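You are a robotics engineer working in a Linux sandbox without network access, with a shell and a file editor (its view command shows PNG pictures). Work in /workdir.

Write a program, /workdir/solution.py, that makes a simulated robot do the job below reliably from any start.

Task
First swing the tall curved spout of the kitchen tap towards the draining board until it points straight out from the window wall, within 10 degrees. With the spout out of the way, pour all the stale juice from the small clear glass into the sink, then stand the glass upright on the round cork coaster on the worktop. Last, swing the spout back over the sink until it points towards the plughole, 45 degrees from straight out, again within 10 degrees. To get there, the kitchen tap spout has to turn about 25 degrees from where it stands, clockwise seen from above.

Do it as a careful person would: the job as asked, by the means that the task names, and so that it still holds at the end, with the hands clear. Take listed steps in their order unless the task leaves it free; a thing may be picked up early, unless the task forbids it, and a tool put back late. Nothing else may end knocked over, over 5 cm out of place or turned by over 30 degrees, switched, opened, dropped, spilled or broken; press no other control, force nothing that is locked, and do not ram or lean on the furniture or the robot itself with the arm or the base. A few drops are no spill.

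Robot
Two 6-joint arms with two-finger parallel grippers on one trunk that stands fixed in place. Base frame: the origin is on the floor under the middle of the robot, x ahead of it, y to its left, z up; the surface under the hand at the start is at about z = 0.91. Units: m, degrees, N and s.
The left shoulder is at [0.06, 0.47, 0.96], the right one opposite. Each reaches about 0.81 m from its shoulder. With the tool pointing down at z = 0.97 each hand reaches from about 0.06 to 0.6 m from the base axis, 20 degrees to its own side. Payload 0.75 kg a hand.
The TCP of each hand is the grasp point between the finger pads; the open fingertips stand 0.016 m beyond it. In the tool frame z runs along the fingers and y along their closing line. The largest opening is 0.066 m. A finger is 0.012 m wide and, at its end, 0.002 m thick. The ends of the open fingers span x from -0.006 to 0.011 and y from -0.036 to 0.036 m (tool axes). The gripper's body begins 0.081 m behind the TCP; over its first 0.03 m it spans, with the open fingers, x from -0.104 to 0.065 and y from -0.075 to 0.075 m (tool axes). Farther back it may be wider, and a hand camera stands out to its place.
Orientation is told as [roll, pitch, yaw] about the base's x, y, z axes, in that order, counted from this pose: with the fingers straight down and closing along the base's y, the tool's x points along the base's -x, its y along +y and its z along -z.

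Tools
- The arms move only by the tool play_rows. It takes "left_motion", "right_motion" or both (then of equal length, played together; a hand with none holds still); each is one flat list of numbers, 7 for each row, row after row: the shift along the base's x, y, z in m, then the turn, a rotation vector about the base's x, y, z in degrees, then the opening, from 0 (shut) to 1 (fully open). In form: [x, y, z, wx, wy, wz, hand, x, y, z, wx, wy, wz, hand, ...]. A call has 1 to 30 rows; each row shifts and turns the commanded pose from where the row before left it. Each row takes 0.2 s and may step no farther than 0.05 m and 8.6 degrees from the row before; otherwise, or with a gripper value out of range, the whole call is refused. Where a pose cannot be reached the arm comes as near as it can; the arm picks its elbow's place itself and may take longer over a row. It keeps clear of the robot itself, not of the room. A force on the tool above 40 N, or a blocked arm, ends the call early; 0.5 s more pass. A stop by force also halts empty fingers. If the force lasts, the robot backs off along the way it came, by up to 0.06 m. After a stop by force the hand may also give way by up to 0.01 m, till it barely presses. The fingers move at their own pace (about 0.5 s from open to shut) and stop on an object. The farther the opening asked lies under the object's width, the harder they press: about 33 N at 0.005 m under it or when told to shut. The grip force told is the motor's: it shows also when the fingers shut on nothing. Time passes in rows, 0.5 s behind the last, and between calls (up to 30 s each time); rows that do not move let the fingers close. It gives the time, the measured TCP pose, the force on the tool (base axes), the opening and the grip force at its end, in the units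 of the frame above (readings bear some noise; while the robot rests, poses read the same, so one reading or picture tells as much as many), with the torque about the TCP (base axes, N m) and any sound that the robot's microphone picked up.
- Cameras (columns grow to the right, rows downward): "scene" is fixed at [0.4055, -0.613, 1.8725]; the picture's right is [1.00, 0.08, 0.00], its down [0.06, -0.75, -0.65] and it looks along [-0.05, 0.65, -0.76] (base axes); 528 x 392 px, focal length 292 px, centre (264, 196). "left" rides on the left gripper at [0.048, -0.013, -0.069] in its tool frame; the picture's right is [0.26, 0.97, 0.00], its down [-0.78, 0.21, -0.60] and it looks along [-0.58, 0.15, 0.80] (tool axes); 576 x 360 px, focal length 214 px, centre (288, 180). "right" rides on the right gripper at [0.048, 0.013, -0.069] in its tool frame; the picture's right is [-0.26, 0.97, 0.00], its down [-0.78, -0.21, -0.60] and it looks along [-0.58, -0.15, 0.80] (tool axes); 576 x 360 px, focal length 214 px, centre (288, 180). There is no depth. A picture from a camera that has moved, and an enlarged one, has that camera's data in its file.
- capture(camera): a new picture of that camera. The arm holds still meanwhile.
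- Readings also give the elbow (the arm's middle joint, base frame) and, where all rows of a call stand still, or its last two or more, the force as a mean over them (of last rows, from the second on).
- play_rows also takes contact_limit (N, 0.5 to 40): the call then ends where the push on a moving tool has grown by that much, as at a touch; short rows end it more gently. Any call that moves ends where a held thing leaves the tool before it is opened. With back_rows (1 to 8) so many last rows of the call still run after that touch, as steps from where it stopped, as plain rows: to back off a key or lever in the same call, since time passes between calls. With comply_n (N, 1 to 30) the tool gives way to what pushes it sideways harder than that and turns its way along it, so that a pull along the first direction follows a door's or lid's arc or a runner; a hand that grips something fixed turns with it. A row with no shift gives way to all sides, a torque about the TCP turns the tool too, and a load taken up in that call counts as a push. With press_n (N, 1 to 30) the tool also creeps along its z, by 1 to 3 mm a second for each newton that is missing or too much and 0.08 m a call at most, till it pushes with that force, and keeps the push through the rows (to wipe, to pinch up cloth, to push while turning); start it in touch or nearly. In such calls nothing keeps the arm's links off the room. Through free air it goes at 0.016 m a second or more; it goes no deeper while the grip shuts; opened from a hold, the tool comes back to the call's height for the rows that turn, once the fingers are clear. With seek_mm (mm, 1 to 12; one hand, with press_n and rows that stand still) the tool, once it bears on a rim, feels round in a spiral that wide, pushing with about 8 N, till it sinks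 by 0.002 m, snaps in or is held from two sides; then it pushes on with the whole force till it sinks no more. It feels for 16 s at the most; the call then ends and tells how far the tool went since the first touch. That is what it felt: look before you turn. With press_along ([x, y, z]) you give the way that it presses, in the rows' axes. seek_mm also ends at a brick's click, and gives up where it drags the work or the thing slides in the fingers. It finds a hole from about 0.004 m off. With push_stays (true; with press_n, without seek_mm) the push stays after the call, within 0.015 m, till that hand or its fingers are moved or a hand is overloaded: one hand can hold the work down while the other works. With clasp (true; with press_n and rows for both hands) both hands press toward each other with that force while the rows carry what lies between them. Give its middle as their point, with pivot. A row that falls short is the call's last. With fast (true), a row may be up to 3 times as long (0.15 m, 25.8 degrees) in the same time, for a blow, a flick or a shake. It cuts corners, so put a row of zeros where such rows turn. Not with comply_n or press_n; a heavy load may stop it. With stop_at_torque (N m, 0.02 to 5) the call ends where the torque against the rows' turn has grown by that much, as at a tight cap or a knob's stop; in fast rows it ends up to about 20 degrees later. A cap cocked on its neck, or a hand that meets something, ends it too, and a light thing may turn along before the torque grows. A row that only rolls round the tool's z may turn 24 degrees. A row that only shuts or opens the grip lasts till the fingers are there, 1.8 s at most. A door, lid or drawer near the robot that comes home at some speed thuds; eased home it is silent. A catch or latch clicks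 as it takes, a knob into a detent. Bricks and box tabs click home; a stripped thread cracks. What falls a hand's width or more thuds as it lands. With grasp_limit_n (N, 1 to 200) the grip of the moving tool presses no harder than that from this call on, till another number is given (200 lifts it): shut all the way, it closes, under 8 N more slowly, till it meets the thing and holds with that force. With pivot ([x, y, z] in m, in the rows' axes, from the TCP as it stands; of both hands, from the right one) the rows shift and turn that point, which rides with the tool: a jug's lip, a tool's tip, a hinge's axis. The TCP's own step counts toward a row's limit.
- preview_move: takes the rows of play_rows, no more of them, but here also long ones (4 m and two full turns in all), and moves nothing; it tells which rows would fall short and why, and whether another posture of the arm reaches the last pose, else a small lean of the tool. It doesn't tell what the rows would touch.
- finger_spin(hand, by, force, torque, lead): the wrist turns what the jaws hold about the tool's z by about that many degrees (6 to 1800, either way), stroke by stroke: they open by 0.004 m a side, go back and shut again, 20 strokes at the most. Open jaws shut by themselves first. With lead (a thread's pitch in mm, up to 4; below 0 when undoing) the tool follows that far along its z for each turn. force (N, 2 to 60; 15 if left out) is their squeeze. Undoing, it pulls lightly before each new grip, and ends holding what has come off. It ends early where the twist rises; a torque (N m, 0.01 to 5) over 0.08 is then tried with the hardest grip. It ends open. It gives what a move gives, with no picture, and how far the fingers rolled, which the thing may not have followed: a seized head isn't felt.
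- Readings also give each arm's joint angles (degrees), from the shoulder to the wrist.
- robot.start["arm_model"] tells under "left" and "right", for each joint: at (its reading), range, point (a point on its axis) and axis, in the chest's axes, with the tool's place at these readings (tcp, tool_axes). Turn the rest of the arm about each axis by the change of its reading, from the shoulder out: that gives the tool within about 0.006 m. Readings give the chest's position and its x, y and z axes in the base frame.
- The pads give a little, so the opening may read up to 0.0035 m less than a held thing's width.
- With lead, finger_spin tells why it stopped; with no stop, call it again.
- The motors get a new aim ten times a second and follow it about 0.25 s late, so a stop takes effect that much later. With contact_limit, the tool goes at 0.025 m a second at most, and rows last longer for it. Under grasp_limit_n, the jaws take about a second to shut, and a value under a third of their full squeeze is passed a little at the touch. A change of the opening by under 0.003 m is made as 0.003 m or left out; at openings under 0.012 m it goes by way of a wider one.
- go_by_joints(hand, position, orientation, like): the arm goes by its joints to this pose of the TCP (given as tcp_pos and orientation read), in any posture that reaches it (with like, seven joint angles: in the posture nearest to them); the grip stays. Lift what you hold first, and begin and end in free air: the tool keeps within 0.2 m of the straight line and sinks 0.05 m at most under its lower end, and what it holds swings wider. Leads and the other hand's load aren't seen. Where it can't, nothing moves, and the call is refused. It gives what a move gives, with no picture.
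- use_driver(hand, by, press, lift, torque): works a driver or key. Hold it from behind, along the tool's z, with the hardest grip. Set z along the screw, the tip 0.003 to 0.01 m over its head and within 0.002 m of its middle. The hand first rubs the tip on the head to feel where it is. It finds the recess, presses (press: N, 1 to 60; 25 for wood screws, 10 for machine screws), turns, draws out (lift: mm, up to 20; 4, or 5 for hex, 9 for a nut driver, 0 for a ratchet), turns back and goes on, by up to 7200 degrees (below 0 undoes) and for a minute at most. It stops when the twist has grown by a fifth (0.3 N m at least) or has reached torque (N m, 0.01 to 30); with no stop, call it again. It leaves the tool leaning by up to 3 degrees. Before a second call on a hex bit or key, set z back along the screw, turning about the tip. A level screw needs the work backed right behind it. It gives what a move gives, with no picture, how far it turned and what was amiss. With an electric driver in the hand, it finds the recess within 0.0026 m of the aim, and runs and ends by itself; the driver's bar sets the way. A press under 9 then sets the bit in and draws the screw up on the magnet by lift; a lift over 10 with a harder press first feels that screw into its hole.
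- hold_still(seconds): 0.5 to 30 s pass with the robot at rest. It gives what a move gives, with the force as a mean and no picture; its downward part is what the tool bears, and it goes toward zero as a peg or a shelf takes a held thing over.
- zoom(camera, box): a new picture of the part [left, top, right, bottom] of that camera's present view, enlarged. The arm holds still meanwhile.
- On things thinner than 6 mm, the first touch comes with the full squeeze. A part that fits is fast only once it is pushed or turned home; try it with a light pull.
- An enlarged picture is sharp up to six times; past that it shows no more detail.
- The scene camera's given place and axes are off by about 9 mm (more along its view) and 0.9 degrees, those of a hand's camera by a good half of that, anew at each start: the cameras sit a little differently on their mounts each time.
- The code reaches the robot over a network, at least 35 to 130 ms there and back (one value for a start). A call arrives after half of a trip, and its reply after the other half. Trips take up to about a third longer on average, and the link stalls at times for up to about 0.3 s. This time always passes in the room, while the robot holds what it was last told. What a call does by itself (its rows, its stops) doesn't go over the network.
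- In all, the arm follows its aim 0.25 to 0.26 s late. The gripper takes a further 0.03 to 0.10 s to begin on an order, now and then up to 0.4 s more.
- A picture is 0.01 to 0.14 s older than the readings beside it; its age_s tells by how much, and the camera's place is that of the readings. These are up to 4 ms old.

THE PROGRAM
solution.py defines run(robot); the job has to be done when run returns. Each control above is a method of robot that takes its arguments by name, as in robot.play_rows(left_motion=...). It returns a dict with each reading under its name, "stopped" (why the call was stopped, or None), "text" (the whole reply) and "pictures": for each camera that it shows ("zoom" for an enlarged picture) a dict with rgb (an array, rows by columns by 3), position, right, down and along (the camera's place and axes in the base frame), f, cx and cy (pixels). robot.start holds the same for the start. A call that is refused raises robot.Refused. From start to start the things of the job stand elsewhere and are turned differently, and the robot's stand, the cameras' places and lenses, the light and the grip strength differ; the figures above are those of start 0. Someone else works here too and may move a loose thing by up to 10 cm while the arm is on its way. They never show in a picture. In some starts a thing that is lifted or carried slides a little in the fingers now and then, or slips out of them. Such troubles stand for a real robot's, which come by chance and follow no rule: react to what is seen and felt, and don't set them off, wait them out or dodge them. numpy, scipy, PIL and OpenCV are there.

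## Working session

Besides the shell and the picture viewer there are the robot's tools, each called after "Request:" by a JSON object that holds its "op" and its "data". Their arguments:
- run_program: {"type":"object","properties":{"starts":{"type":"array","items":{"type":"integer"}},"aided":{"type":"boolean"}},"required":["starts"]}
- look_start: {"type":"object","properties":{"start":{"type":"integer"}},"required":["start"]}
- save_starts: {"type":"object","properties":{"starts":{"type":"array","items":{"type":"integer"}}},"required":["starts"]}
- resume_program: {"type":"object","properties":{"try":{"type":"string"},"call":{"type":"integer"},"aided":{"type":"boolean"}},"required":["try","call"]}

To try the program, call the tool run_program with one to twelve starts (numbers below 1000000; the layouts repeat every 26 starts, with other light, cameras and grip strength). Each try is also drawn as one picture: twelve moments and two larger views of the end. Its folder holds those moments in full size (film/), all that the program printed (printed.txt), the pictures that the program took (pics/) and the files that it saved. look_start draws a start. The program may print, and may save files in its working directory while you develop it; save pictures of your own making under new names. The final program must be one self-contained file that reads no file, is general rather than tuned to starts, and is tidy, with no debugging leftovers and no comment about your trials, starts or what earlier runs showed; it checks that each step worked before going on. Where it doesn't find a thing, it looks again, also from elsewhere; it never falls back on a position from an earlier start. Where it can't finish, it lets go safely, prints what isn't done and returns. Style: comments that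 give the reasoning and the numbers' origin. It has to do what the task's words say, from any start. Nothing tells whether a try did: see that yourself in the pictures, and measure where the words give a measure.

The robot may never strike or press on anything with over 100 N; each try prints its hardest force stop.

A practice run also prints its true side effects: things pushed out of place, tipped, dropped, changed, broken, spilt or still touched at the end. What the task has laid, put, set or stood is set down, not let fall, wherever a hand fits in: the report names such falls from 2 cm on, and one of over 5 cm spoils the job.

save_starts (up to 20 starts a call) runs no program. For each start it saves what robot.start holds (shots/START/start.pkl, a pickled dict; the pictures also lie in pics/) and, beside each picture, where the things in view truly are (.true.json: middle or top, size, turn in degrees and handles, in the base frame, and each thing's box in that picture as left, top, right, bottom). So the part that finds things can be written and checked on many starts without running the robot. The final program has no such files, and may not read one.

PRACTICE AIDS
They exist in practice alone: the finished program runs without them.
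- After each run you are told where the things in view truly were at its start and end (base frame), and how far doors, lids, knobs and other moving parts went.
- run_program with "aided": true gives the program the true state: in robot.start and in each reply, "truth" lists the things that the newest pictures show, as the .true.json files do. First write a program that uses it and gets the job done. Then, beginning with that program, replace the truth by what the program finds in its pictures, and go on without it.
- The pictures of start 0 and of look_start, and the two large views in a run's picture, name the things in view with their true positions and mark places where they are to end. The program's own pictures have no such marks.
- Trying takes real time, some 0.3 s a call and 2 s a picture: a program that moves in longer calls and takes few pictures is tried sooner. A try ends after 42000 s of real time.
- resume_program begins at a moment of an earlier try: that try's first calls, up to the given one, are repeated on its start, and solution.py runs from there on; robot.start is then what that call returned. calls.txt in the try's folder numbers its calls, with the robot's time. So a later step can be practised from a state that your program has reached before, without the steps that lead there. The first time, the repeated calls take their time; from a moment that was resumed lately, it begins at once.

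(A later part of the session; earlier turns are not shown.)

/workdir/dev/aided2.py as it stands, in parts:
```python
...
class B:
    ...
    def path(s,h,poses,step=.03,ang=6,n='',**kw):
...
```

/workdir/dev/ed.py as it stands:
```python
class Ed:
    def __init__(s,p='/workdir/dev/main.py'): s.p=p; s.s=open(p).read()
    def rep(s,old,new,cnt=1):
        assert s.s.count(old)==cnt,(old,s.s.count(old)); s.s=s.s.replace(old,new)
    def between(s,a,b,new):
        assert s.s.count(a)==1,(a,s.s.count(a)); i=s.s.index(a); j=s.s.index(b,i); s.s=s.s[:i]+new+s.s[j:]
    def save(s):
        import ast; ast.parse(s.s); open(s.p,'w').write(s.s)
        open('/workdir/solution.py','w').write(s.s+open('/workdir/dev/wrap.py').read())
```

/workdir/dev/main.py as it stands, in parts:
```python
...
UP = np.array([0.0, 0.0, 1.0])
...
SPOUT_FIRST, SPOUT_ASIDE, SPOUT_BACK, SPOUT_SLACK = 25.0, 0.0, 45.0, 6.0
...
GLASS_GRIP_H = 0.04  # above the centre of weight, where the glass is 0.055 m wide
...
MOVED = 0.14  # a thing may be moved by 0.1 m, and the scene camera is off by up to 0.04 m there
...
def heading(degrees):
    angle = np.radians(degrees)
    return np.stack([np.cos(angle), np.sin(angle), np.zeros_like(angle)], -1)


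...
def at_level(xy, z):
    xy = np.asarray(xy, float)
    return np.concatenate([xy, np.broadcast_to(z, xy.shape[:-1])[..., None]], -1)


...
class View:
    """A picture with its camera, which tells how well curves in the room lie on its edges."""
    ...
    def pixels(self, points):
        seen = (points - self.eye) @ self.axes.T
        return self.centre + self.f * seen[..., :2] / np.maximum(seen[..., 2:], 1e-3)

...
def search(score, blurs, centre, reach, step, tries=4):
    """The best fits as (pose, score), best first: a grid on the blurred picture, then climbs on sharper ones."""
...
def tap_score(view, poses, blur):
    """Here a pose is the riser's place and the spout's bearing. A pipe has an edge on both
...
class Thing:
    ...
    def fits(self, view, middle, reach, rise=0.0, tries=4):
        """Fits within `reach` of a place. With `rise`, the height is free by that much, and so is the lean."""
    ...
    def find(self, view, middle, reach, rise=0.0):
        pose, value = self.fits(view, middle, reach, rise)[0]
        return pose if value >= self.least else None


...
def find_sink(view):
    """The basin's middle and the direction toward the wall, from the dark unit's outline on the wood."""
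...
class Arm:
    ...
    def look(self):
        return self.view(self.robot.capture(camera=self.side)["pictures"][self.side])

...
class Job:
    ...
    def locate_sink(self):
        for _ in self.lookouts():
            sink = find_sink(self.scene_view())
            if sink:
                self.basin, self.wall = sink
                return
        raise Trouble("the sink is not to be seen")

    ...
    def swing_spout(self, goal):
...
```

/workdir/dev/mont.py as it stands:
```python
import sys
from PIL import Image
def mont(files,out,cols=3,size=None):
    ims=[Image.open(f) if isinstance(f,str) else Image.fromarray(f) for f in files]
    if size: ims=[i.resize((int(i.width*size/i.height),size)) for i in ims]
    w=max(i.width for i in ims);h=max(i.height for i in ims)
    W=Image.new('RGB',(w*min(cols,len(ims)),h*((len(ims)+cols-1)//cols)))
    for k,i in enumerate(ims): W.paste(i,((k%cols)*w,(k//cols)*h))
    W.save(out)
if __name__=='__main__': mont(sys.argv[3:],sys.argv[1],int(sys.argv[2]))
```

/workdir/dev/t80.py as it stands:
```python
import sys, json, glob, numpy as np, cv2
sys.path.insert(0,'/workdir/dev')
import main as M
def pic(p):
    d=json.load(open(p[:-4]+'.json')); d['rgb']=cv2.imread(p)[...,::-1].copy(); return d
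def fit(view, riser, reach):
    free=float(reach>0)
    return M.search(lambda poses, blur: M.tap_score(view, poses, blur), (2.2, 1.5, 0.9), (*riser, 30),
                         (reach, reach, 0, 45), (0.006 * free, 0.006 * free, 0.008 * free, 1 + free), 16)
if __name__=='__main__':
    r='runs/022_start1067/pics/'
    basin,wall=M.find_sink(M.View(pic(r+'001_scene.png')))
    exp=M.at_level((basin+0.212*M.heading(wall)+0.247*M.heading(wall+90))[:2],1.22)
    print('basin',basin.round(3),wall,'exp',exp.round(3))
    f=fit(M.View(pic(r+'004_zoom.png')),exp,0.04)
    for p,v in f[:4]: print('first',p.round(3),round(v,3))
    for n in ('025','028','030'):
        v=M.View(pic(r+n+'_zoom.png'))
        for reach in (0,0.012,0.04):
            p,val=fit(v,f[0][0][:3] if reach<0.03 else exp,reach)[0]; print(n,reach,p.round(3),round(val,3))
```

```bash
cd /workdir && cp dev/main.py dev/main_030.py && python - <<'EOF'
import sys; sys.path.insert(0,'dev')
from ed import Ed
e=Ed()
e.rep('''    def survey_glass(self, foot):
''','''    def see_glass(self, foot, reach, rise):
        """The glass's pose by the hand's camera, if it shows plainly: from this close, wood grain scores higher too."""
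        pose, value = self.glass.fits(self.right.look(), foot, reach, rise)[0]
        return pose if value >= 1.25 * self.glass.least else None

    def survey_glass(self, foot):
''')
e.rep('''            pose, value = self.glass.fits(self.right.look(), foot, MOVED, rise=0.02)[0]
            if value < 1.25 * self.glass.least:  # in so wide a search, wood grain scores higher too
                return None
''','''            pose = self.see_glass(foot, MOVED, rise=0.02)
            if pose is None:
                return None
''')
e.rep('''            pose = self.glass.find(self.right.look(), grip - GLASS_GRIP_H * UP, slack, rise=slack)
''','''            pose = self.see_glass(grip - GLASS_GRIP_H * UP, slack, rise=slack)
''')
e.save()
EOF
cp dev/main.py solution.py && python -m py_compile solution.py && diff dev/main_022.py solution.py; md5sum solution.py
```

```text
384,386c384,385
< def find_tap(view, riser, reach):
<     """The riser's place, within `reach` of the one given, and the spout's bearing."""
<     free = float(reach > 0)
---
> def find_tap(view, riser):
>     """The riser's place, near the one given, and the spout's bearing."""
388c387
<                          (reach, reach, 0, 45), (0.006 * free, 0.006 * free, 0.008 * free, 1 + free), 16)[0]
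---
>                          (0.04, 0.04, 0, 45), (0.006, 0.006, 0.008, 2), 16)[0]
391a391,397
> def find_swing(view, riser):
>     """As find_tap, with the riser known. The riser scores at every bearing, so the best one has to stand out."""
>     bearings = np.arange(-15, 75, 0.5)  # the swivel's travel, with room for the picture's error
>     scores = tap_score(view, np.column_stack([np.tile(riser, (len(bearings), 1)), bearings]), 0.9)
>     return (riser, bearings[np.argmax(scores)]) if scores.max() > 1.45 * np.median(scores) else None
> 
> 
634c640
<             tap = find_tap(view, expected, 0.04) if self.riser is None else find_tap(view, self.riser, 0.0)
---
>             tap = find_tap(view, expected) if self.riser is None else find_swing(view, self.riser)
644c650,655
<         raise Trouble("the tap's spout is not to be seen")
---
>         if lost:
>             raise Trouble("the tap's spout is not to be seen")
>         # The angle is then what the task gives, or what the hand has led the spout to while it felt it between
>         # the fingers. The place only tells the hand's camera where to look; nothing is gripped unseen.
>         self.toward = self.wall + self.spout
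>         return expected - TAP_REACH * heading(self.toward)
741a753,757
>     def see_glass(self, foot, reach, rise):
>         """The glass's pose by the hand's camera, if it shows plainly: from this close, wood grain scores higher too."""
>         pose, value = self.glass.fits(self.right.look(), foot, reach, rise)[0]
>         return pose if value >= 1.25 * self.glass.least else None
> 
746,747c762,763
<             pose, value = self.glass.fits(self.right.look(), foot, MOVED, rise=0.02)[0]
<             if value < 1.25 * self.glass.least:  # in so wide a search, wood grain scores higher too
---
>             pose = self.see_glass(foot, MOVED, rise=0.02)
>             if pose is None:
759c775
<             pose = self.glass.find(self.right.look(), grip - GLASS_GRIP_H * UP, slack, rise=slack)
---
>             pose = self.see_glass(grip - GLASS_GRIP_H * UP, slack, rise=slack)
9199a982756791f1433b9a3568650ef9  solution.py
```

```bash
cd /workdir && cat dev/spout_only.py; (cat dev/main.py; cat <<'EOF'


def find_tap(view, riser):
    return None


def find_swing(view, riser):
    return None


def _do(self):
    self.locate_sink()
    self.swing_spout(SPOUT_ASIDE)
    self.swing_spout(SPOUT_BACK)


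Job.do = _do
EOF
) > solution.py
```

```text
# ---- dev test: the spout alone
def _do(self):
    self.locate_sink()
    self.swing_spout(SPOUT_ASIDE); print('aside', round(self.spout, 1), np.round(self.scene_error * 1000)[:2])
    self.swing_spout(SPOUT_BACK); print('back', round(self.spout, 1), np.round(self.scene_error * 1000)[:2])
Job.do = _do
_cross = crossing
def crossing(*a):
    r = _cross(*a); _TXT.append(f"     cross {np.round(r[0] * 1000).astype(int).tolist()} n{r[1]}"); return r
```

Request:
{"op": "run_program", "data": {"starts": [1067,2063,2103,53], "aided": true}}

```text
start 1067: the program ran to its end; ended at 79 s after 53 calls; force stops 0; side effects: none; picture: runs/031_start1067/film.png
truly, at the start (base frame, m): kitchen tap spout middle [0.696, 0.309, 1.279], turned to 25.0 degrees (shut 0.0, open 60.0); small glass middle [0.32, -0.176, 0.948], turned 51.0 degrees; kitchen sink top [0.56, 0.098, 0.748], turned -90.0 degrees; coaster middle [0.368, -0.433, 0.913], turned -86.0 degrees; cutlery top drawer middle [0.476, -0.458, 0.779], slid to 0.0 (shut 0.0, open 0.42); dish cloth middle [0.667, 0.489, 0.932], its own corners [[0.576, 0.519, 0.918], [0.657, 0.452, 0.918], [0.791, 0.464, 0.918], [0.705, 0.522, 0.957]], 28% lying open
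truly, at the end (base frame, m): kitchen tap spout middle [0.71, 0.289, 1.279], turned to 42.2 degrees (shut 0.0, open 60.0); small glass middle [0.32, -0.176, 0.948], turned 51.0 degrees; kitchen sink top [0.56, 0.098, 0.748], turned -90.0 degrees; coaster middle [0.368, -0.433, 0.913], turned -86.0 degrees; cutlery top drawer middle [0.476, -0.458, 0.779], slid to 0.0 (shut 0.0, open 0.42)
truly, parts that move: kitchen tap spout turns from 0 (shut) to 60 (open) degrees: 25 at the start, 1.7 to 42.2 on the way, 42.2 at the end; cutlery top drawer slides from 0 (shut) to 420 (open) mm: 0 at the start, 0 to 0 on the way, 0 at the end; washing machine program dial turns from 0 (shut) to 315 (open) degrees: 0 at the start, 0 to 0 on the way, 0 at the end; kitchen tap lever turns from 0 (shut) to 40 (open) degrees: 0 at the start, 0 to 0 on the way, 0 at the end
Done: the juice is poured out, the glass is on the coaster and the spout is back over the sink.

start 2063: the program ran to its end; ended at 81 s after 53 calls; force stops 0; side effects: none; picture: runs/031_start2063/film.png
truly, at the start (base frame, m): kitchen tap spout middle [0.696, 0.309, 1.279], turned to 25.0 degrees (shut 0.0, open 60.0); small glass middle [0.312, -0.188, 0.948], turned 24.0 degrees; kitchen sink top [0.56, 0.098, 0.748], turned -90.0 degrees; coaster middle [0.411, -0.315, 0.913], turned 97.0 degrees; cutlery top drawer middle [0.476, -0.458, 0.779], slid to 0.0 (shut 0.0, open 0.42); dish cloth middle [0.667, 0.489, 0.932], its own corners [[0.576, 0.519, 0.918], [0.657, 0.452, 0.918], [0.791, 0.464, 0.918], [0.705, 0.522, 0.957]], 28% lying open
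truly, at the end (base frame, m): kitchen tap spout middle [0.712, 0.286, 1.279], turned to 44.2 degrees (shut 0.0, open 60.0); small glass middle [0.312, -0.188, 0.948], turned 24.0 degrees; kitchen sink top [0.56, 0.098, 0.748], turned -90.0 degrees; coaster middle [0.411, -0.315, 0.913], turned 97.0 degrees; cutlery top drawer middle [0.476, -0.458, 0.779], slid to 0.0 (shut 0.0, open 0.42)
truly, parts that move: kitchen tap spout turns from 0 (shut) to 60 (open) degrees: 25 at the start, 3.5 to 44.2 on the way, 44.2 at the end; cutlery top drawer slides from 0 (shut) to 420 (open) mm: 0 at the start, 0 to 0 on the way, 0 at the end; washing machine program dial turns from 0 (shut) to 315 (open) degrees: 0 at the start, 0 to 0 on the way, 0 at the end; kitchen tap lever turns from 0 (shut) to 40 (open) degrees: 0 at the start, 0 to 0 on the way, 0 at the end
Done: the juice is poured out, the glass is on the coaster and the spout is back over the sink.

start 2103: the program ran to its end; ended at 78 s after 53 calls; force stops 0; side effects: none; picture: runs/031_start2103/film.png
truly, at the start (base frame, m): kitchen tap spout middle [0.696, 0.309, 1.279], turned to 25.0 degrees (shut 0.0, open 60.0); small glass middle [0.315, -0.218, 0.948], turned -125.0 degrees; kitchen sink top [0.56, 0.098, 0.748], turned -90.0 degrees; coaster middle [0.414, -0.237, 0.913], turned -18.0 degrees; cutlery top drawer middle [0.476, -0.458, 0.779], slid to 0.0 (shut 0.0, open 0.42); dish cloth middle [0.667, 0.489, 0.932], its own corners [[0.576, 0.519, 0.918], [0.657, 0.452, 0.918], [0.791, 0.464, 0.918], [0.705, 0.522, 0.957]], 28% lying open
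truly, at the end (base frame, m): kitchen tap spout middle [0.708, 0.29, 1.279], turned to 40.8 degrees (shut 0.0, open 60.0); small glass middle [0.315, -0.218, 0.948], turned -125.0 degrees; kitchen sink top [0.56, 0.098, 0.748], turned -90.0 degrees; coaster middle [0.414, -0.237, 0.913], turned -18.0 degrees; cutlery top drawer middle [0.476, -0.458, 0.779], slid to 0.0 (shut 0.0, open 0.42)
truly, parts that move: kitchen tap spout turns from 0 (shut) to 60 (open) degrees: 25 at the start, -1.3 to 40.9 on the way, 40.8 at the end; cutlery top drawer slides from 0 (shut) to 420 (open) mm: 0 at the start, 0 to 0 on the way, 0 at the end; washing machine program dial turns from 0 (shut) to 315 (open) degrees: 0 at the start, 0 to 0 on the way, 0 at the end; kitchen tap lever turns from 0 (shut) to 40 (open) degrees: 0 at the start, 0 to 0 on the way, 0 at the end
Done: the juice is poured out, the glass is on the coaster and the spout is back over the sink.

start 53: the program ran to its end; ended at 78 s after 53 calls; force stops 0; side effects: none; picture: runs/031_start53/film.png
truly, at the start (base frame, m): kitchen tap spout middle [0.696, 0.309, 1.279], turned to 25.0 degrees (shut 0.0, open 60.0); small glass middle [0.32, -0.176, 0.948], turned 51.0 degrees; kitchen sink top [0.56, 0.098, 0.748], turned -90.0 degrees; coaster middle [0.368, -0.433, 0.913], turned -86.0 degrees; cutlery top drawer middle [0.476, -0.458, 0.779], slid to 0.0 (shut 0.0, open 0.42); dish cloth middle [0.667, 0.489, 0.932], its own corners [[0.576, 0.519, 0.918], [0.657, 0.452, 0.918], [0.791, 0.464, 0.918], [0.705, 0.522, 0.957]], 28% lying open
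truly, at the end (base frame, m): kitchen tap spout middle [0.712, 0.287, 1.279], turned to 44.1 degrees (shut 0.0, open 60.0); small glass middle [0.32, -0.176, 0.948], turned 51.0 degrees; kitchen sink top [0.56, 0.098, 0.748], turned -90.0 degrees; coaster middle [0.368, -0.433, 0.913], turned -86.0 degrees; cutlery top drawer middle [0.476, -0.458, 0.779], slid to 0.0 (shut 0.0, open 0.42)
truly, parts that move: kitchen tap spout turns from 0 (shut) to 60 (open) degrees: 25 at the start, 4.4 to 44.1 on the way, 44.1 at the end; cutlery top drawer slides from 0 (shut) to 420 (open) mm: 0 at the start, 0 to 0 on the way, 0 at the end; washing machine program dial turns from 0 (shut) to 315 (open) degrees: 0 at the start, 0 to 0 on the way, 0 at the end; kitchen tap lever turns from 0 (shut) to 40 (open) degrees: 0 at the start, 0 to 0 on the way, 0 at the end
Done: the juice is poured out, the glass is on the coaster and the spout is back over the sink.
```

```bash
cd /workdir && cp dev/main.py solution.py && md5sum solution.py && tail -5 solution.py
```

```text
9199a982756791f1433b9a3568650ef9  solution.py
        print(f"Stopped: {reason}. Not done: {'; '.join(job.to_do)}.")
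        try:
            job.let_go()
        except (Trouble, robot.Refused) as hindrance:
            print(f"The hands could not be cleared: {hindrance}.")
```

Request:
{"op": "run_program", "data": {"starts": [2048,1076,1077,1078,1079,1080,1081,1082,1083,1084,1085,1086], "aided": false}}

```text
start 2048: the program ran to its end; ended at 151 s after 102 calls; force stops 0; side effects: none; picture: runs/032_start2048/film.png
truly, at the start (base frame, m): kitchen tap spout middle [0.696, 0.309, 1.279], turned to 25.0 degrees (shut 0.0, open 60.0); small glass middle [0.313, -0.245, 0.948], turned -83.0 degrees; kitchen sink top [0.56, 0.098, 0.748], turned -90.0 degrees; coaster middle [0.434, -0.31, 0.913], turned 130.0 degrees; cutlery top drawer middle [0.476, -0.458, 0.779], slid to 0.0 (shut 0.0, open 0.42); dish cloth middle [0.667, 0.489, 0.932], its own corners [[0.576, 0.519, 0.918], [0.657, 0.452, 0.918], [0.791, 0.464, 0.918], [0.705, 0.522, 0.957]], 28% lying open
truly, at the end (base frame, m): kitchen tap spout middle [0.711, 0.287, 1.279], turned to 43.3 degrees (shut 0.0, open 60.0); small glass middle [0.431, -0.311, 0.954], turned -96.0 degrees; kitchen sink top [0.56, 0.098, 0.748], turned -90.0 degrees; coaster middle [0.434, -0.31, 0.913], turned 130.0 degrees; cutlery top drawer middle [0.476, -0.458, 0.779], slid to 0.0 (shut 0.0, open 0.42); dish cloth middle [0.667, 0.489, 0.932], its own corners [[0.576, 0.519, 0.918], [0.657, 0.452, 0.918], [0.791, 0.464, 0.918], [0.705, 0.522, 0.957]], 28% lying open
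truly, parts that move: kitchen tap spout turns from 0 (shut) to 60 (open) degrees: 25 at the start, 3.8 to 43.3 on the way, 43.3 at the end; cutlery top drawer slides from 0 (shut) to 420 (open) mm: 0 at the start, 0 to 0 on the way, 0 at the end; kitchen tap lever turns from 0 (shut) to 40 (open) degrees: 0 at the start, 0 to 0 on the way, 0 at the end
Done: the juice is poured out, the glass is on the coaster and the spout is back over the sink.

start 1076: the program ran to its end; ended at 141 s after 92 calls; force stops 0; side effects: none; picture: runs/032_start1076/film.png
truly, at the start (base frame, m): kitchen tap spout middle [0.696, 0.309, 1.279], turned to 25.0 degrees (shut 0.0, open 60.0); small glass middle [0.334, -0.057, 0.948], turned 69.0 degrees; kitchen sink top [0.56, 0.098, 0.748], turned -90.0 degrees; coaster middle [0.335, -0.398, 0.913], turned 65.0 degrees; cutlery top drawer middle [0.476, -0.458, 0.779], slid to 0.0 (shut 0.0, open 0.42); dish cloth middle [0.667, 0.489, 0.932], its own corners [[0.576, 0.519, 0.918], [0.657, 0.452, 0.918], [0.791, 0.464, 0.918], [0.705, 0.522, 0.957]], 28% lying open
truly, at the end (base frame, m): kitchen tap spout middle [0.712, 0.286, 1.279], turned to 44.7 degrees (shut 0.0, open 60.0); small glass middle [0.323, -0.397, 0.954], turned 29.0 degrees; kitchen sink top [0.56, 0.098, 0.748], turned -90.0 degrees; coaster middle [0.335, -0.398, 0.913], turned 65.0 degrees; cutlery top drawer middle [0.476, -0.458, 0.779], slid to 0.0 (shut 0.0, open 0.42); dish cloth middle [0.667, 0.489, 0.932], its own corners [[0.576, 0.519, 0.918], [0.657, 0.452, 0.918], [0.791, 0.464, 0.918], [0.705, 0.522, 0.957]], 28% lying open
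truly, parts that move: kitchen tap spout turns from 0 (shut) to 60 (open) degrees: 25 at the start, 4.6 to 44.7 on the way, 44.7 at the end; cutlery top drawer slides from 0 (shut) to 420 (open) mm: 0 at the start, 0 to 0 on the way, 0 at the end; kitchen tap lever turns from 0 (shut) to 40 (open) degrees: 0 at the start, 0 to 0 on the way, 0 at the end; cutlery second drawer slides from 0 (shut) to 420 (open) mm: 0 at the start, 0 to 0 on the way, 0 at the end
Done: the juice is poured out, the glass is on the coaster and the spout is back over the sink.

start 1077: the program ran to its end; ended at 150 s after 101 calls; force stops 0; side effects: none; picture: runs/032_start1077/film.png
truly, at the start (base frame, m): kitchen tap spout middle [0.696, 0.309, 1.279], turned to 25.0 degrees (shut 0.0, open 60.0); small glass middle [0.41, -0.202, 0.948], turned 100.0 degrees; kitchen sink top [0.56, 0.098, 0.748], turned -90.0 degrees; coaster middle [0.421, -0.397, 0.913], turned -80.0 degrees; cutlery top drawer middle [0.476, -0.458, 0.779], slid to 0.0 (shut 0.0, open 0.42); dish cloth middle [0.667, 0.489, 0.932], its own corners [[0.576, 0.519, 0.918], [0.657, 0.452, 0.918], [0.791, 0.464, 0.918], [0.705, 0.522, 0.957]], 28% lying open
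truly, at the end (base frame, m): kitchen tap spout middle [0.712, 0.286, 1.279], turned to 44.3 degrees (shut 0.0, open 60.0); small glass middle [0.416, -0.398, 0.954], turned 74.0 degrees; kitchen sink top [0.56, 0.098, 0.748], turned -90.0 degrees; coaster middle [0.421, -0.397, 0.913], turned -80.0 degrees; cutlery top drawer middle [0.476, -0.458, 0.779], slid to 0.0 (shut 0.0, open 0.42)
truly, parts that move: kitchen tap spout turns from 0 (shut) to 60 (open) degrees: 25 at the start, 2.1 to 44.3 on the way, 44.3 at the end; cutlery top drawer slides from 0 (shut) to 420 (open) mm: 0 at the start, 0 to 0 on the way, 0 at the end; kitchen tap lever turns from 0 (shut) to 40 (open) degrees: 0 at the start, 0 to 0 on the way, 0 at the end
Done: the juice is poured out, the glass is on the coaster and the spout is back over the sink.

start 1078: the program ran to its end; ended at 139 s after 95 calls; force stops 0; side effects: none; picture: runs/032_start1078/film.png
truly, at the start (base frame, m): kitchen tap spout middle [0.696, 0.309, 1.279], turned to 25.0 degrees (shut 0.0, open 60.0); small glass middle [0.304, -0.086, 0.948], turned 158.0 degrees; kitchen sink top [0.56, 0.098, 0.748], turned -90.0 degrees; coaster middle [0.473, -0.238, 0.913], turned 147.0 degrees; cutlery top drawer middle [0.476, -0.458, 0.779], slid to 0.0 (shut 0.0, open 0.42); dish cloth middle [0.667, 0.489, 0.932], its own corners [[0.576, 0.519, 0.918], [0.657, 0.452, 0.918], [0.791, 0.464, 0.918], [0.705, 0.522, 0.957]], 28% lying open
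truly, at the end (base frame, m): kitchen tap spout middle [0.711, 0.288, 1.279], turned to 43.0 degrees (shut 0.0, open 60.0); small glass middle [0.468, -0.241, 0.954], turned 130.0 degrees; kitchen sink top [0.56, 0.098, 0.748], turned -90.0 degrees; coaster middle [0.473, -0.238, 0.913], turned 147.0 degrees; cutlery top drawer middle [0.476, -0.458, 0.779], slid to 0.0 (shut 0.0, open 0.42); dish cloth middle [0.667, 0.489, 0.932], its own corners [[0.576, 0.519, 0.918], [0.657, 0.452, 0.918], [0.791, 0.464, 0.918], [0.705, 0.522, 0.957]], 28% lying open
truly, parts that move: kitchen tap spout turns from 0 (shut) to 60 (open) degrees: 25 at the start, 2 to 43 on the way, 43 at the end; cutlery top drawer slides from 0 (shut) to 420 (open) mm: 0 at the start, 0 to 0 on the way, 0 at the end; kitchen tap lever turns from 0 (shut) to 40 (open) degrees: 0 at the start, 0 to 0 on the way, 0 at the end; cutlery second drawer slides from 0 (shut) to 420 (open) mm: 0 at the start, 0 to 0 on the way, 0 at the end
Done: the juice is poured out, the glass is on the coaster and the spout is back over the sink.

start 1079: the program ran to its end; ended at 143 s after 94 calls; force stops 0; side effects: none; picture: runs/032_start1079/film.png
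truly, at the start (base frame, m): kitchen tap spout middle [0.696, 0.309, 1.279], turned to 25.0 degrees (shut 0.0, open 60.0); small glass middle [0.308, -0.228, 0.948], turned 74.0 degrees; kitchen sink top [0.56, 0.098, 0.748], turned -90.0 degrees; coaster middle [0.451, -0.217, 0.913], turned 134.0 degrees; cutlery top drawer middle [0.476, -0.458, 0.779], slid to 0.0 (shut 0.0, open 0.42); dish cloth middle [0.667, 0.489, 0.932], its own corners [[0.576, 0.519, 0.918], [0.657, 0.452, 0.918], [0.791, 0.464, 0.918], [0.705, 0.522, 0.957]], 28% lying open
truly, at the end (base frame, m): kitchen tap spout middle [0.711, 0.287, 1.279], turned to 43.7 degrees (shut 0.0, open 60.0); small glass middle [0.452, -0.219, 0.954], turned 62.0 degrees; kitchen sink top [0.56, 0.098, 0.748], turned -90.0 degrees; coaster middle [0.451, -0.217, 0.913], turned 134.0 degrees; cutlery top drawer middle [0.476, -0.458, 0.779], slid to 0.0 (shut 0.0, open 0.42); dish cloth middle [0.667, 0.489, 0.932], its own corners [[0.576, 0.519, 0.918], [0.657, 0.452, 0.918], [0.791, 0.464, 0.918], [0.705, 0.522, 0.957]], 28% lying open
truly, parts that move: kitchen tap spout turns from 0 (shut) to 60 (open) degrees: 25 at the start, 4.3 to 43.7 on the way, 43.7 at the end; cutlery top drawer slides from 0 (shut) to 420 (open) mm: 0 at the start, 0 to 0 on the way, 0 at the end; kitchen tap lever turns from 0 (shut) to 40 (open) degrees: 0 at the start, 0 to 0 on the way, 0 at the end; cutlery second drawer slides from 0 (shut) to 420 (open) mm: 0 at the start, 0 to 0 on the way, 0 at the end
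Done: the juice is poured out, the glass is on the coaster and the spout is back over the sink.

start 1080: the program ran to its end; ended at 141 s after 96 calls; force stops 0; side effects: none; picture: runs/032_start1080/film.png
truly, at the start (base frame, m): kitchen tap spout middle [0.696, 0.309, 1.279], turned to 25.0 degrees (shut 0.0, open 60.0); small glass middle [0.317, -0.207, 0.948], turned -19.0 degrees; kitchen sink top [0.56, 0.098, 0.748], turned -90.0 degrees; coaster middle [0.399, -0.321, 0.913], turned -164.0 degrees; cutlery top drawer middle [0.476, -0.458, 0.779], slid to 0.0 (shut 0.0, open 0.42); dish cloth middle [0.667, 0.489, 0.932], its own corners [[0.576, 0.519, 0.918], [0.657, 0.452, 0.918], [0.791, 0.464, 0.918], [0.705, 0.522, 0.957]], 28% lying open
truly, at the end (base frame, m): kitchen tap spout middle [0.709, 0.289, 1.279], turned to 41.9 degrees (shut 0.0, open 60.0); small glass middle [0.394, -0.324, 0.954], turned -43.0 degrees; kitchen sink top [0.56, 0.098, 0.748], turned -90.0 degrees; coaster middle [0.399, -0.321, 0.913], turned -164.0 degrees; cutlery top drawer middle [0.476, -0.458, 0.779], slid to 0.0 (shut 0.0, open 0.42); dish cloth middle [0.667, 0.489, 0.932], its own corners [[0.576, 0.519, 0.918], [0.657, 0.452, 0.918], [0.791, 0.464, 0.918], [0.705, 0.522, 0.957]], 28% lying open
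truly, parts that move: kitchen tap spout turns from 0 (shut) to 60 (open) degrees: 25 at the start, 0.7 to 41.9 on the way, 41.9 at the end; cutlery top drawer slides from 0 (shut) to 420 (open) mm: 0 at the start, 0 to 0 on the way, 0 at the end; kitchen tap lever turns from 0 (shut) to 40 (open) degrees: 0 at the start, 0 to 0 on the way, 0 at the end; cutlery second drawer slides from 0 (shut) to 420 (open) mm: 0 at the start, 0 to 0 on the way, 0 at the end
Done: the juice is poured out, the glass is on the coaster and the spout is back over the sink.

start 1081: the program ran to its end; ended at 109 s after 75 calls; force stops 0; side effects: none; picture: runs/032_start1081/film.png
truly, at the start (base frame, m): kitchen tap spout middle [0.696, 0.309, 1.279], turned to 25.0 degrees (shut 0.0, open 60.0); small glass middle [0.281, -0.118, 0.948], turned 0.0 degrees; kitchen sink top [0.56, 0.098, 0.748], turned -90.0 degrees; coaster middle [0.419, -0.368, 0.913], turned 163.0 degrees; cutlery top drawer middle [0.476, -0.458, 0.779], slid to 0.0 (shut 0.0, open 0.42); dish cloth middle [0.667, 0.489, 0.932], its own corners [[0.576, 0.519, 0.918], [0.657, 0.452, 0.918], [0.791, 0.464, 0.918], [0.705, 0.522, 0.957]], 28% lying open
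truly, at the end (base frame, m): kitchen tap spout middle [0.688, 0.35, 1.279], turned to -3.3 degrees (shut 0.0, open 60.0); small glass middle [0.281, -0.118, 0.948], turned 0.0 degrees; kitchen sink top [0.56, 0.098, 0.748], turned -90.0 degrees; coaster middle [0.419, -0.368, 0.913], turned 163.0 degrees; cutlery top drawer middle [0.476, -0.458, 0.779], slid to 0.0 (shut 0.0, open 0.42); dish cloth middle [0.667, 0.489, 0.932], its own corners [[0.576, 0.519, 0.918], [0.657, 0.452, 0.918], [0.791, 0.464, 0.918], [0.705, 0.522, 0.957]], 28% lying open
truly, parts that move: kitchen tap spout turns from 0 (shut) to 60 (open) degrees: 25 at the start, -3.5 to 25 on the way, -3.3 at the end; cutlery top drawer slides from 0 (shut) to 420 (open) mm: 0 at the start, 0 to 0 on the way, 0 at the end; kitchen tap lever turns from 0 (shut) to 40 (open) degrees: 0 at the start, 0 to 0 on the way, 0 at the end
Stopped: the spout stays at -15 degrees. Not done: swing the spout aside; pour the juice into the sink; stand the glass on the coaster; swing the spout back.

start 1082: the program ran to its end; ended at 141 s after 95 calls; force stops 0; side effects: none; picture: runs/032_start1082/film.png
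truly, at the start (base frame, m): kitchen tap spout middle [0.696, 0.309, 1.279], turned to 25.0 degrees (shut 0.0, open 60.0); small glass middle [0.286, -0.01, 0.948], turned 128.0 degrees; kitchen sink top [0.56, 0.098, 0.748], turned -90.0 degrees; coaster middle [0.485, -0.211, 0.913], turned -80.0 degrees; cutlery top drawer middle [0.476, -0.458, 0.779], slid to 0.0 (shut 0.0, open 0.42); dish cloth middle [0.667, 0.489, 0.932], its own corners [[0.576, 0.519, 0.918], [0.657, 0.452, 0.918], [0.791, 0.464, 0.918], [0.705, 0.522, 0.957]], 28% lying open
truly, at the end (base frame, m): kitchen tap spout middle [0.712, 0.286, 1.279], turned to 44.5 degrees (shut 0.0, open 60.0); small glass middle [0.481, -0.219, 0.954], turned 96.0 degrees; kitchen sink top [0.56, 0.098, 0.748], turned -90.0 degrees; coaster middle [0.485, -0.211, 0.913], turned -80.0 degrees; cutlery top drawer middle [0.476, -0.458, 0.779], slid to 0.0 (shut 0.0, open 0.42); dish cloth middle [0.667, 0.489, 0.932], its own corners [[0.576, 0.519, 0.918], [0.657, 0.452, 0.918], [0.791, 0.464, 0.918], [0.705, 0.522, 0.957]], 28% lying open
truly, parts that move: kitchen tap spout turns from 0 (shut) to 60 (open) degrees: 25 at the start, 4.3 to 44.5 on the way, 44.5 at the end; cutlery top drawer slides from 0 (shut) to 420 (open) mm: 0 at the start, 0 to 0 on the way, 0 at the end; kitchen tap lever turns from 0 (shut) to 40 (open) degrees: 0 at the start, 0 to 0 on the way, 0 at the end; sink cupboard door turns from 0 (shut) to 98 (open) degrees: 0 at the start, 0 to 0 on the way, 0 at the end
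Done: the juice is poured out, the glass is on the coaster and the spout is back over the sink.

start 1083: the program ran to its end; ended at 185 s after 127 calls; force stops 0; side effects: none; picture: runs/032_start1083/film.png
truly, at the start (base frame, m): kitchen tap spout middle [0.696, 0.309, 1.279], turned to 25.0 degrees (shut 0.0, open 60.0); small glass middle [0.29, -0.104, 0.948], turned -84.0 degrees; kitchen sink top [0.56, 0.098, 0.748], turned -90.0 degrees; coaster middle [0.432, -0.285, 0.913], turned 148.0 degrees; cutlery top drawer middle [0.476, -0.458, 0.779], slid to 0.0 (shut 0.0, open 0.42); dish cloth middle [0.667, 0.489, 0.932], its own corners [[0.576, 0.519, 0.918], [0.657, 0.452, 0.918], [0.791, 0.464, 0.918], [0.705, 0.522, 0.957]], 28% lying open
truly, at the end (base frame, m): kitchen tap spout middle [0.709, 0.29, 1.279], turned to 41.0 degrees (shut 0.0, open 60.0); small glass middle [0.433, -0.286, 0.954], turned -116.0 degrees; kitchen sink top [0.56, 0.098, 0.748], turned -90.0 degrees; coaster middle [0.432, -0.285, 0.913], turned 148.0 degrees; cutlery top drawer middle [0.476, -0.458, 0.779], slid to 0.0 (shut 0.0, open 0.42); dish cloth middle [0.667, 0.489, 0.932], its own corners [[0.576, 0.519, 0.918], [0.657, 0.452, 0.918], [0.791, 0.464, 0.918], [0.705, 0.522, 0.957]], 28% lying open
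truly, parts that move: kitchen tap spout turns from 0 (shut) to 60 (open) degrees: 25 at the start, -3 to 41 on the way, 41 at the end; cutlery top drawer slides from 0 (shut) to 420 (open) mm: 0 at the start, 0 to 0 on the way, 0 at the end; kitchen tap lever turns from 0 (shut) to 40 (open) degrees: 0 at the start, 0 to 0 on the way, 0 at the end
Done: the juice is poured out, the glass is on the coaster and the spout is back over the sink.

start 1084: the program ran to its end; ended at 140 s after 96 calls; force stops 0; side effects: none; picture: runs/032_start1084/film.png
truly, at the start (base frame, m): kitchen tap spout middle [0.696, 0.309, 1.279], turned to 25.0 degrees (shut 0.0, open 60.0); small glass middle [0.344, -0.235, 0.948], turned 128.0 degrees; kitchen sink top [0.56, 0.098, 0.748], turned -90.0 degrees; coaster middle [0.503, -0.274, 0.913], turned -66.0 degrees; cutlery top drawer middle [0.476, -0.458, 0.779], slid to 0.0 (shut 0.0, open 0.42); dish cloth middle [0.667, 0.489, 0.932], its own corners [[0.576, 0.519, 0.918], [0.657, 0.452, 0.918], [0.791, 0.464, 0.918], [0.705, 0.522, 0.957]], 28% lying open
truly, at the end (base frame, m): kitchen tap spout middle [0.711, 0.287, 1.279], turned to 43.2 degrees (shut 0.0, open 60.0); small glass middle [0.499, -0.281, 0.954], turned 107.0 degrees; kitchen sink top [0.56, 0.098, 0.748], turned -90.0 degrees; coaster middle [0.503, -0.274, 0.913], turned -66.0 degrees; cutlery top drawer middle [0.476, -0.458, 0.779], slid to 0.0 (shut 0.0, open 0.42); dish cloth middle [0.667, 0.489, 0.932], its own corners [[0.576, 0.519, 0.918], [0.657, 0.452, 0.918], [0.791, 0.464, 0.918], [0.705, 0.522, 0.957]], 28% lying open
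truly, parts that move: kitchen tap spout turns from 0 (shut) to 60 (open) degrees: 25 at the start, 2 to 43.2 on the way, 43.2 at the end; cutlery top drawer slides from 0 (shut) to 420 (open) mm: 0 at the start, 0 to 0 on the way, 0 at the end; kitchen tap lever turns from 0 (shut) to 40 (open) degrees: 0 at the start, 0 to 0 on the way, 0 at the end; cutlery second drawer slides from 0 (shut) to 420 (open) mm: 0 at the start, 0 to 0 on the way, 0 at the end
Done: the juice is poured out, the glass is on the coaster and the spout is back over the sink.

start 1085: the program ran to its end; ended at 140 s after 95 calls; force stops 0; side effects: none; picture: runs/032_start1085/film.png
truly, at the start (base frame, m): kitchen tap spout middle [0.696, 0.309, 1.279], turned to 25.0 degrees (shut 0.0, open 60.0); small glass middle [0.38, -0.194, 0.948], turned 117.0 degrees; coaster middle [0.386, -0.371, 0.913], turned 10.0 degrees; cutlery top drawer middle [0.476, -0.458, 0.779], slid to 0.0 (shut 0.0, open 0.42); dish cloth middle [0.667, 0.489, 0.932], its own corners [[0.576, 0.519, 0.918], [0.657, 0.452, 0.918], [0.791, 0.464, 0.918], [0.705, 0.522, 0.957]], 28% lying open
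truly, at the end (base frame, m): kitchen tap spout middle [0.71, 0.288, 1.279], turned to 42.8 degrees (shut 0.0, open 60.0); small glass middle [0.389, -0.368, 0.954], turned 92.0 degrees; coaster middle [0.386, -0.371, 0.913], turned 10.0 degrees; cutlery top drawer middle [0.476, -0.458, 0.779], slid to 0.0 (shut 0.0, open 0.42); dish cloth middle [0.667, 0.489, 0.932], its own corners [[0.576, 0.519, 0.918], [0.657, 0.452, 0.918], [0.791, 0.464, 0.918], [0.705, 0.522, 0.957]], 28% lying open
truly, parts that move: kitchen tap spout turns from 0 (shut) to 60 (open) degrees: 25 at the start, 1.7 to 42.8 on the way, 42.8 at the end; cutlery top drawer slides from 0 (shut) to 420 (open) mm: 0 at the start, 0 to 0 on the way, 0 at the end; kitchen tap lever turns from 0 (shut) to 40 (open) degrees: 0 at the start, 0 to 0 on the way, 0 at the end; cutlery second drawer slides from 0 (shut) to 420 (open) mm: 0 at the start, 0 to 0 on the way, 0 at the end
Done: the juice is poured out, the glass is on the coaster and the spout is back over the sink.

start 1086: the program ran to its end; ended at 142 s after 99 calls; force stops 0; side effects: none; picture: runs/032_start1086/film.png
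truly, at the start (base frame, m): kitchen tap spout middle [0.696, 0.309, 1.279], turned to 25.0 degrees (shut 0.0, open 60.0); small glass middle [0.313, -0.245, 0.948], turned -83.0 degrees; kitchen sink top [0.56, 0.098, 0.748], turned -90.0 degrees; coaster middle [0.434, -0.31, 0.913], turned 130.0 degrees; cutlery top drawer middle [0.476, -0.458, 0.779], slid to 0.0 (shut 0.0, open 0.42); dish cloth middle [0.667, 0.489, 0.932], its own corners [[0.576, 0.519, 0.918], [0.657, 0.452, 0.918], [0.791, 0.464, 0.918], [0.705, 0.522, 0.957]], 28% lying open
truly, at the end (base frame, m): kitchen tap spout middle [0.712, 0.287, 1.279], turned to 44.1 degrees (shut 0.0, open 60.0); small glass middle [0.434, -0.313, 0.954], turned -91.0 degrees; kitchen sink top [0.56, 0.098, 0.748], turned -90.0 degrees; coaster middle [0.434, -0.31, 0.913], turned 130.0 degrees; cutlery top drawer middle [0.476, -0.458, 0.779], slid to 0.0 (shut 0.0, open 0.42); dish cloth middle [0.667, 0.489, 0.932], its own corners [[0.576, 0.519, 0.918], [0.657, 0.452, 0.918], [0.791, 0.464, 0.918], [0.705, 0.522, 0.957]], 28% lying open
truly, parts that move: kitchen tap spout turns from 0 (shut) to 60 (open) degrees: 25 at the start, 3.4 to 44.1 on the way, 44.1 at the end; cutlery top drawer slides from 0 (shut) to 420 (open) mm: 0 at the start, 0 to 0 on the way, 0 at the end; kitchen tap lever turns from 0 (shut) to 40 (open) degrees: 0 at the start, 0 to 0 on the way, 0 at the end; cutlery second drawer slides from 0 (shut) to 420 (open) mm: 0 at the start, 0 to 0 on the way, 0 at the end
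Done: the juice is poured out, the glass is on the coaster and the spout is back over the sink.
```

```bash
cd /workdir && cat > dev/t89.py <<'EOF'
import sys, glob, os, numpy as np, cv2
sys.path.insert(0,'/workdir/dev')
import main as M, main_022 as O
from t80 import pic, fit
from mont import mont
np.set_printoptions(precision=3,suppress=True)
def draw(p,v,pose,col):
    riser,back=pose[:3],M.heading(pose[3]); P=lambda o,z: riser-o*back+(z-1.22)*M.UP
    t=np.linspace(0,np.pi,21)[:,None]
    c=np.vstack([P(0,1.01),P(0.106,1.293)+0.106*(np.sin(t)*M.UP+np.cos(t)*back),P(0.212,1.18)])
    cv2.polylines(p,[v.pixels(c).round().astype(np.int32)],False,col,1)
ims=[]
for d in sys.argv[1:]:
    r=f'runs/{d}/pics/'
    names=sorted(os.path.basename(p)[:-4] for p in glob.glob(r+'*.png'))
    sv=M.View(pic(r+'001_scene.png')); basin,wall=M.find_sink(sv)
    exp=M.at_level((basin+0.212*M.heading(wall)+0.247*M.heading(wall+90))[:2],1.22)
    zs=[n for i,n in enumerate(names) if i>=3 and n.endswith('zoom') and (names[i-1].endswith('left') or (i+1<len(names) and names[i+1].endswith('left')))]
    p=pic(r+zs[0]+'.png'); v=M.View(p); first=fit(v,exp,0.04)[0]; draw(p['rgb'],v,first[0],(0,255,0)); ims.append(p['rgb'])
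    print(d,'eye',sv.eye,'exp',exp,'wall',wall,'first',first)
    for k,n in enumerate(zs[1:]):
        p=pic(r+n+'.png'); v=M.View(p)
        new=M.find_swing(v,first[0][:3]); old=fit(v,first[0][:3],0)[0]; fr=fit(v,exp,0.04)[0]
        print(n,'new',new and new[1],'old',old[0][3],round(old[1],2),'free',fr[0],round(fr[1],2))
        if k<2:
            if new: draw(p['rgb'],v,np.r_[new[0],new[1]],(255,0,0))
            draw(p['rgb'],v,fr[0],(0,255,0)); ims.append(p['rgb'])
            if k==0:
                a=np.arange(-15,31,3.); print('   ',M.tap_score(v,np.column_stack([np.tile(first[0][:3],(len(a),1)),a]),0.9).round(2))
mont(ims,'pics/a.png',3)
EOF
python dev/t89.py 032_start1081 032_start1083
```

```text
032_start1081 eye [ 0.499 -0.761  1.724] exp [0.761 0.349 1.22 ] wall 0.39 first (array([ 0.751,  0.345,  1.216, 28.898]), 0.6900767153088699)
026_zoom new 11.5 old 11.698863636363635 0.57 free [0.759 0.382 1.204 3.341] 0.68
    [0.41 0.36 0.39 0.38 0.36 0.37 0.4  0.45 0.46 0.56 0.46 0.43 0.37 0.4
 0.39 0.35]
047_zoom new 11.0 old 11.056818181818182 0.55 free [0.759 0.378 1.205 1.523] 0.68
068_zoom new 10.5 old 10.53409090909091 0.54 free [ 0.759  0.382  1.204 -0.455] 0.7
089_zoom new -15.0 old -15.88068181818182 0.55 free [ 0.759  0.379  1.205 -1.227] 0.7
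032_start1083 eye [ 0.58 -0.51  1.93] exp [0.761 0.366 1.22 ] wall 0.5549999999999999 first (array([ 0.755,  0.355,  1.238, 27.932]), 0.6537982608715979)
025_zoom new 11.5 old 11.136363636363631 0.48 free [0.76  0.366 1.23  4.92 ] 0.59
    [0.32 0.39 0.41 0.38 0.39 0.39 0.39 0.42 0.4  0.48 0.45 0.32 0.33 0.27
 0.29 0.28]
046_zoom new 11.5 old 11.636363636363633 0.47 free [0.758 0.37  1.225 0.886] 0.6
067_zoom new 0.5 old 0.7386363636363628 0.47 free [ 0.759  0.373  1.223 -2.273] 0.61
133_zoom new 0.0 old -0.1477272727272736 0.47 free [ 0.758  0.369  1.226 -2.466] 0.62
153_zoom new 43.0 old 42.91477272727273 0.62 free [ 0.758  0.365  1.231 42.148] 0.62
```

View /workdir/pics/a.png

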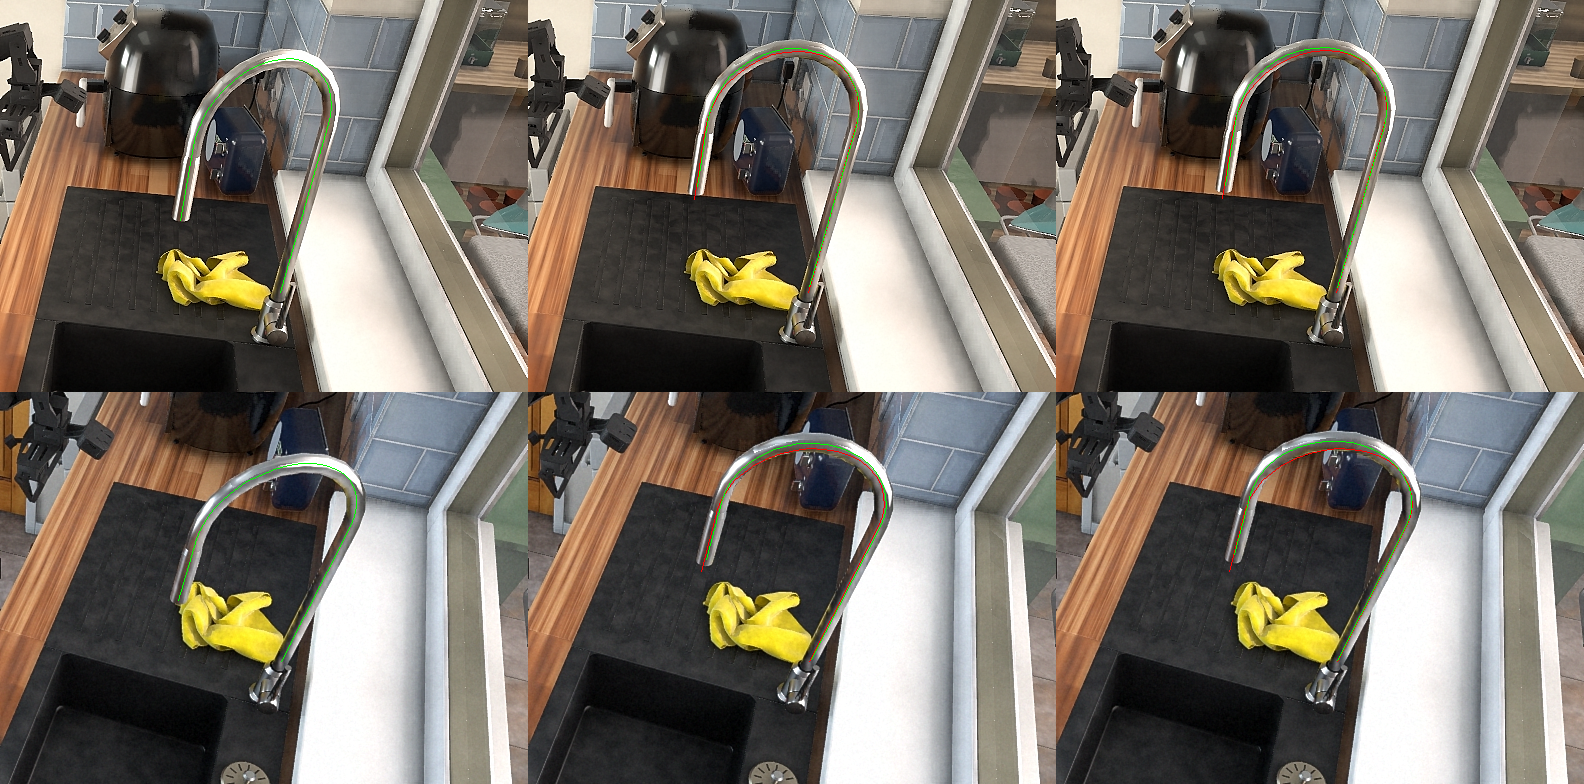

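```bash
cd /workdir && cat > dev/t90.py <<'EOF'
import sys, glob, os, numpy as np, cv2, pickle, time
sys.path.insert(0,'/workdir/dev')
import main as M
from t80 import pic, fit
from multiprocessing import Pool
cv2.setNumThreads(1)
TR={'021':{1052:(2.1,42.1),1053:(3.2,43),1054:(3.1,43.5),1055:(3,43.4),1056:(4.4,46.4),1057:(2.3,43.2),1058:(2,42.4),1059:(2,42.1),1060:(4.5,44.8),1061:(3.4,44.1),1062:(1.3,42.8),1063:(.3,41.8)},
'022':{1064:(2.7,43.2),1065:(3,43.2),1066:(3.6,43.4),1068:(4.1,44.6),1069:(2.3,43.2),1070:(2.8,42.7),1071:(3.4,43.6),1072:(3.7,44),1073:(2.5,43),1074:(2.1,43.4),1075:(2.4,43.4)},
'030':{1067:(3.1,43.3),2001:(5.5,45.7),2044:(4.3,46.2),2048:(3.6,42.1),2059:(3.6,43.3),2063:(4.3,46.4),2092:(1.4,44.5),2103:(-2.5,40.3),2123:(3.6,44.3),2125:(3.8,44.5),2134:(1.3,42.3),2136:(2.6,44.4)},
'032':{1076:(4.6,44.7),1077:(2.1,44.3),1078:(2,43),1079:(4.3,43.7),1080:(.7,41.9),1081:(2.5,-3.3),1082:(4.3,44.5),1083:(2.5,41),1084:(2,43.2),1085:(1.7,42.8),1086:(3.4,44.1)},
'016':{k:(3,43.5) for k in range(1041,1052)}}
def joint(view,first,riser,b0):
    def score(p,blur): return (M.tap_score(view,p[:,:4],blur)+M.tap_score(first,p[:,[0,1,2,4]],blur))/2
    return M.search(score,(2.2,1.5,0.9),(*riser,30,b0),(0.04,0.04,0,45,0),(0.006,0.006,0.008,2,2),16)[0]
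def one(a):
    run,s=a; r=f'runs/{run}_start{s}/pics/'
    names=sorted(os.path.basename(p)[:-4] for p in glob.glob(r+'*.png'))
    basin,wall=M.find_sink(M.View(pic(r+'001_scene.png')))
    exp=M.at_level((basin+0.212*M.heading(wall)+0.247*M.heading(wall+90))[:2],1.22)
    zs=[n for i,n in enumerate(names) if i>=3 and n.endswith('zoom') and (names[i-1].endswith('left') or (i+1<len(names) and names[i+1].endswith('left')))]
    v0=M.View(pic(r+zs[0]+'.png')); f=fit(v0,exp,0.04)[0][0]; out=[]
    for n,tr in zip((zs[1],zs[-1]),TR[run][s]):
        v=M.View(pic(r+n+'.png'))
        fx=fit(v,f[:3],0)[0][0]; fr=fit(v,exp,0.04)[0][0]; t0=time.process_time(); j,jv=joint(v,v0,exp,f[3]); dt=time.process_time()-t0
        out.append((s,tr,f[3]-wall-25,fx[3]-wall-tr,fr[3]-wall-tr,j[3]-wall-tr,25+j[3]-j[4]-tr,jv,M.tap_score(v,j[None,:4],0.9)[0],dt))
    return out
if __name__=='__main__':
    with Pool(2) as p: R=sum(p.map(one,[(r,s) for r in TR for s in TR[r]],1),[])
    A=np.array(R); pickle.dump(A,open('dev/t90.pkl','wb')); np.set_printoptions(precision=2,suppress=True)
    for i,n in enumerate('first fixed free joint jointdiff jscore nowscore time'.split(),2): print(n,'sd',A[:,i].std().round(2),np.percentile(A[:,i],[0,2,10,50,90,98,100]))
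    for r in A[(np.abs(A[:,5:7])>4).any(1)]: print(r)
EOF
OMP_NUM_THREADS=1 OPENBLAS_NUM_THREADS=1 timeout 575 python dev/t90.py
```

```text
first sd 1.35 [-2.25 -1.96 -1.27  0.52  2.32  3.85  3.88]
fixed sd 2.34 [-12.97  -2.08  -1.23   0.77   3.27   6.64   8.81]
free sd 2.5 [-7.17 -3.15 -1.42  0.21  2.23  6.2  15.65]
joint sd 1.52 [-3.07 -2.62 -1.13  0.48  2.34  4.32  5.42]
jointdiff sd 1.23 [-3.64 -1.98 -0.92  0.08  1.47  4.13  4.7 ]
jscore sd 0.08 [0.32 0.34 0.42 0.51 0.61 0.66 0.68]
nowscore sd 0.08 [0.32 0.34 0.39 0.5  0.61 0.65 0.69]
time sd 0.38 [3.7  4.09 4.2  4.54 5.13 5.6  5.79]
[1068.     44.6    -0.14    4.6     3.82    4.39    4.67    0.43    0.4
    4.55]
[1070.     42.7     1.99    3.99    5.8     5.42    2.42    0.49    0.5
    4.69]
[2092.     44.5    -2.25    2.63    2.37    2.49    4.7     0.53    0.51
    3.7 ]
[1043.     43.5     0.22    2.55   -3.25    4.1     3.28    0.4     0.37
    4.64]
[1049.     43.5     1.44    6.91   15.65    4.57    4.43    0.32    0.32
    4.55]
```

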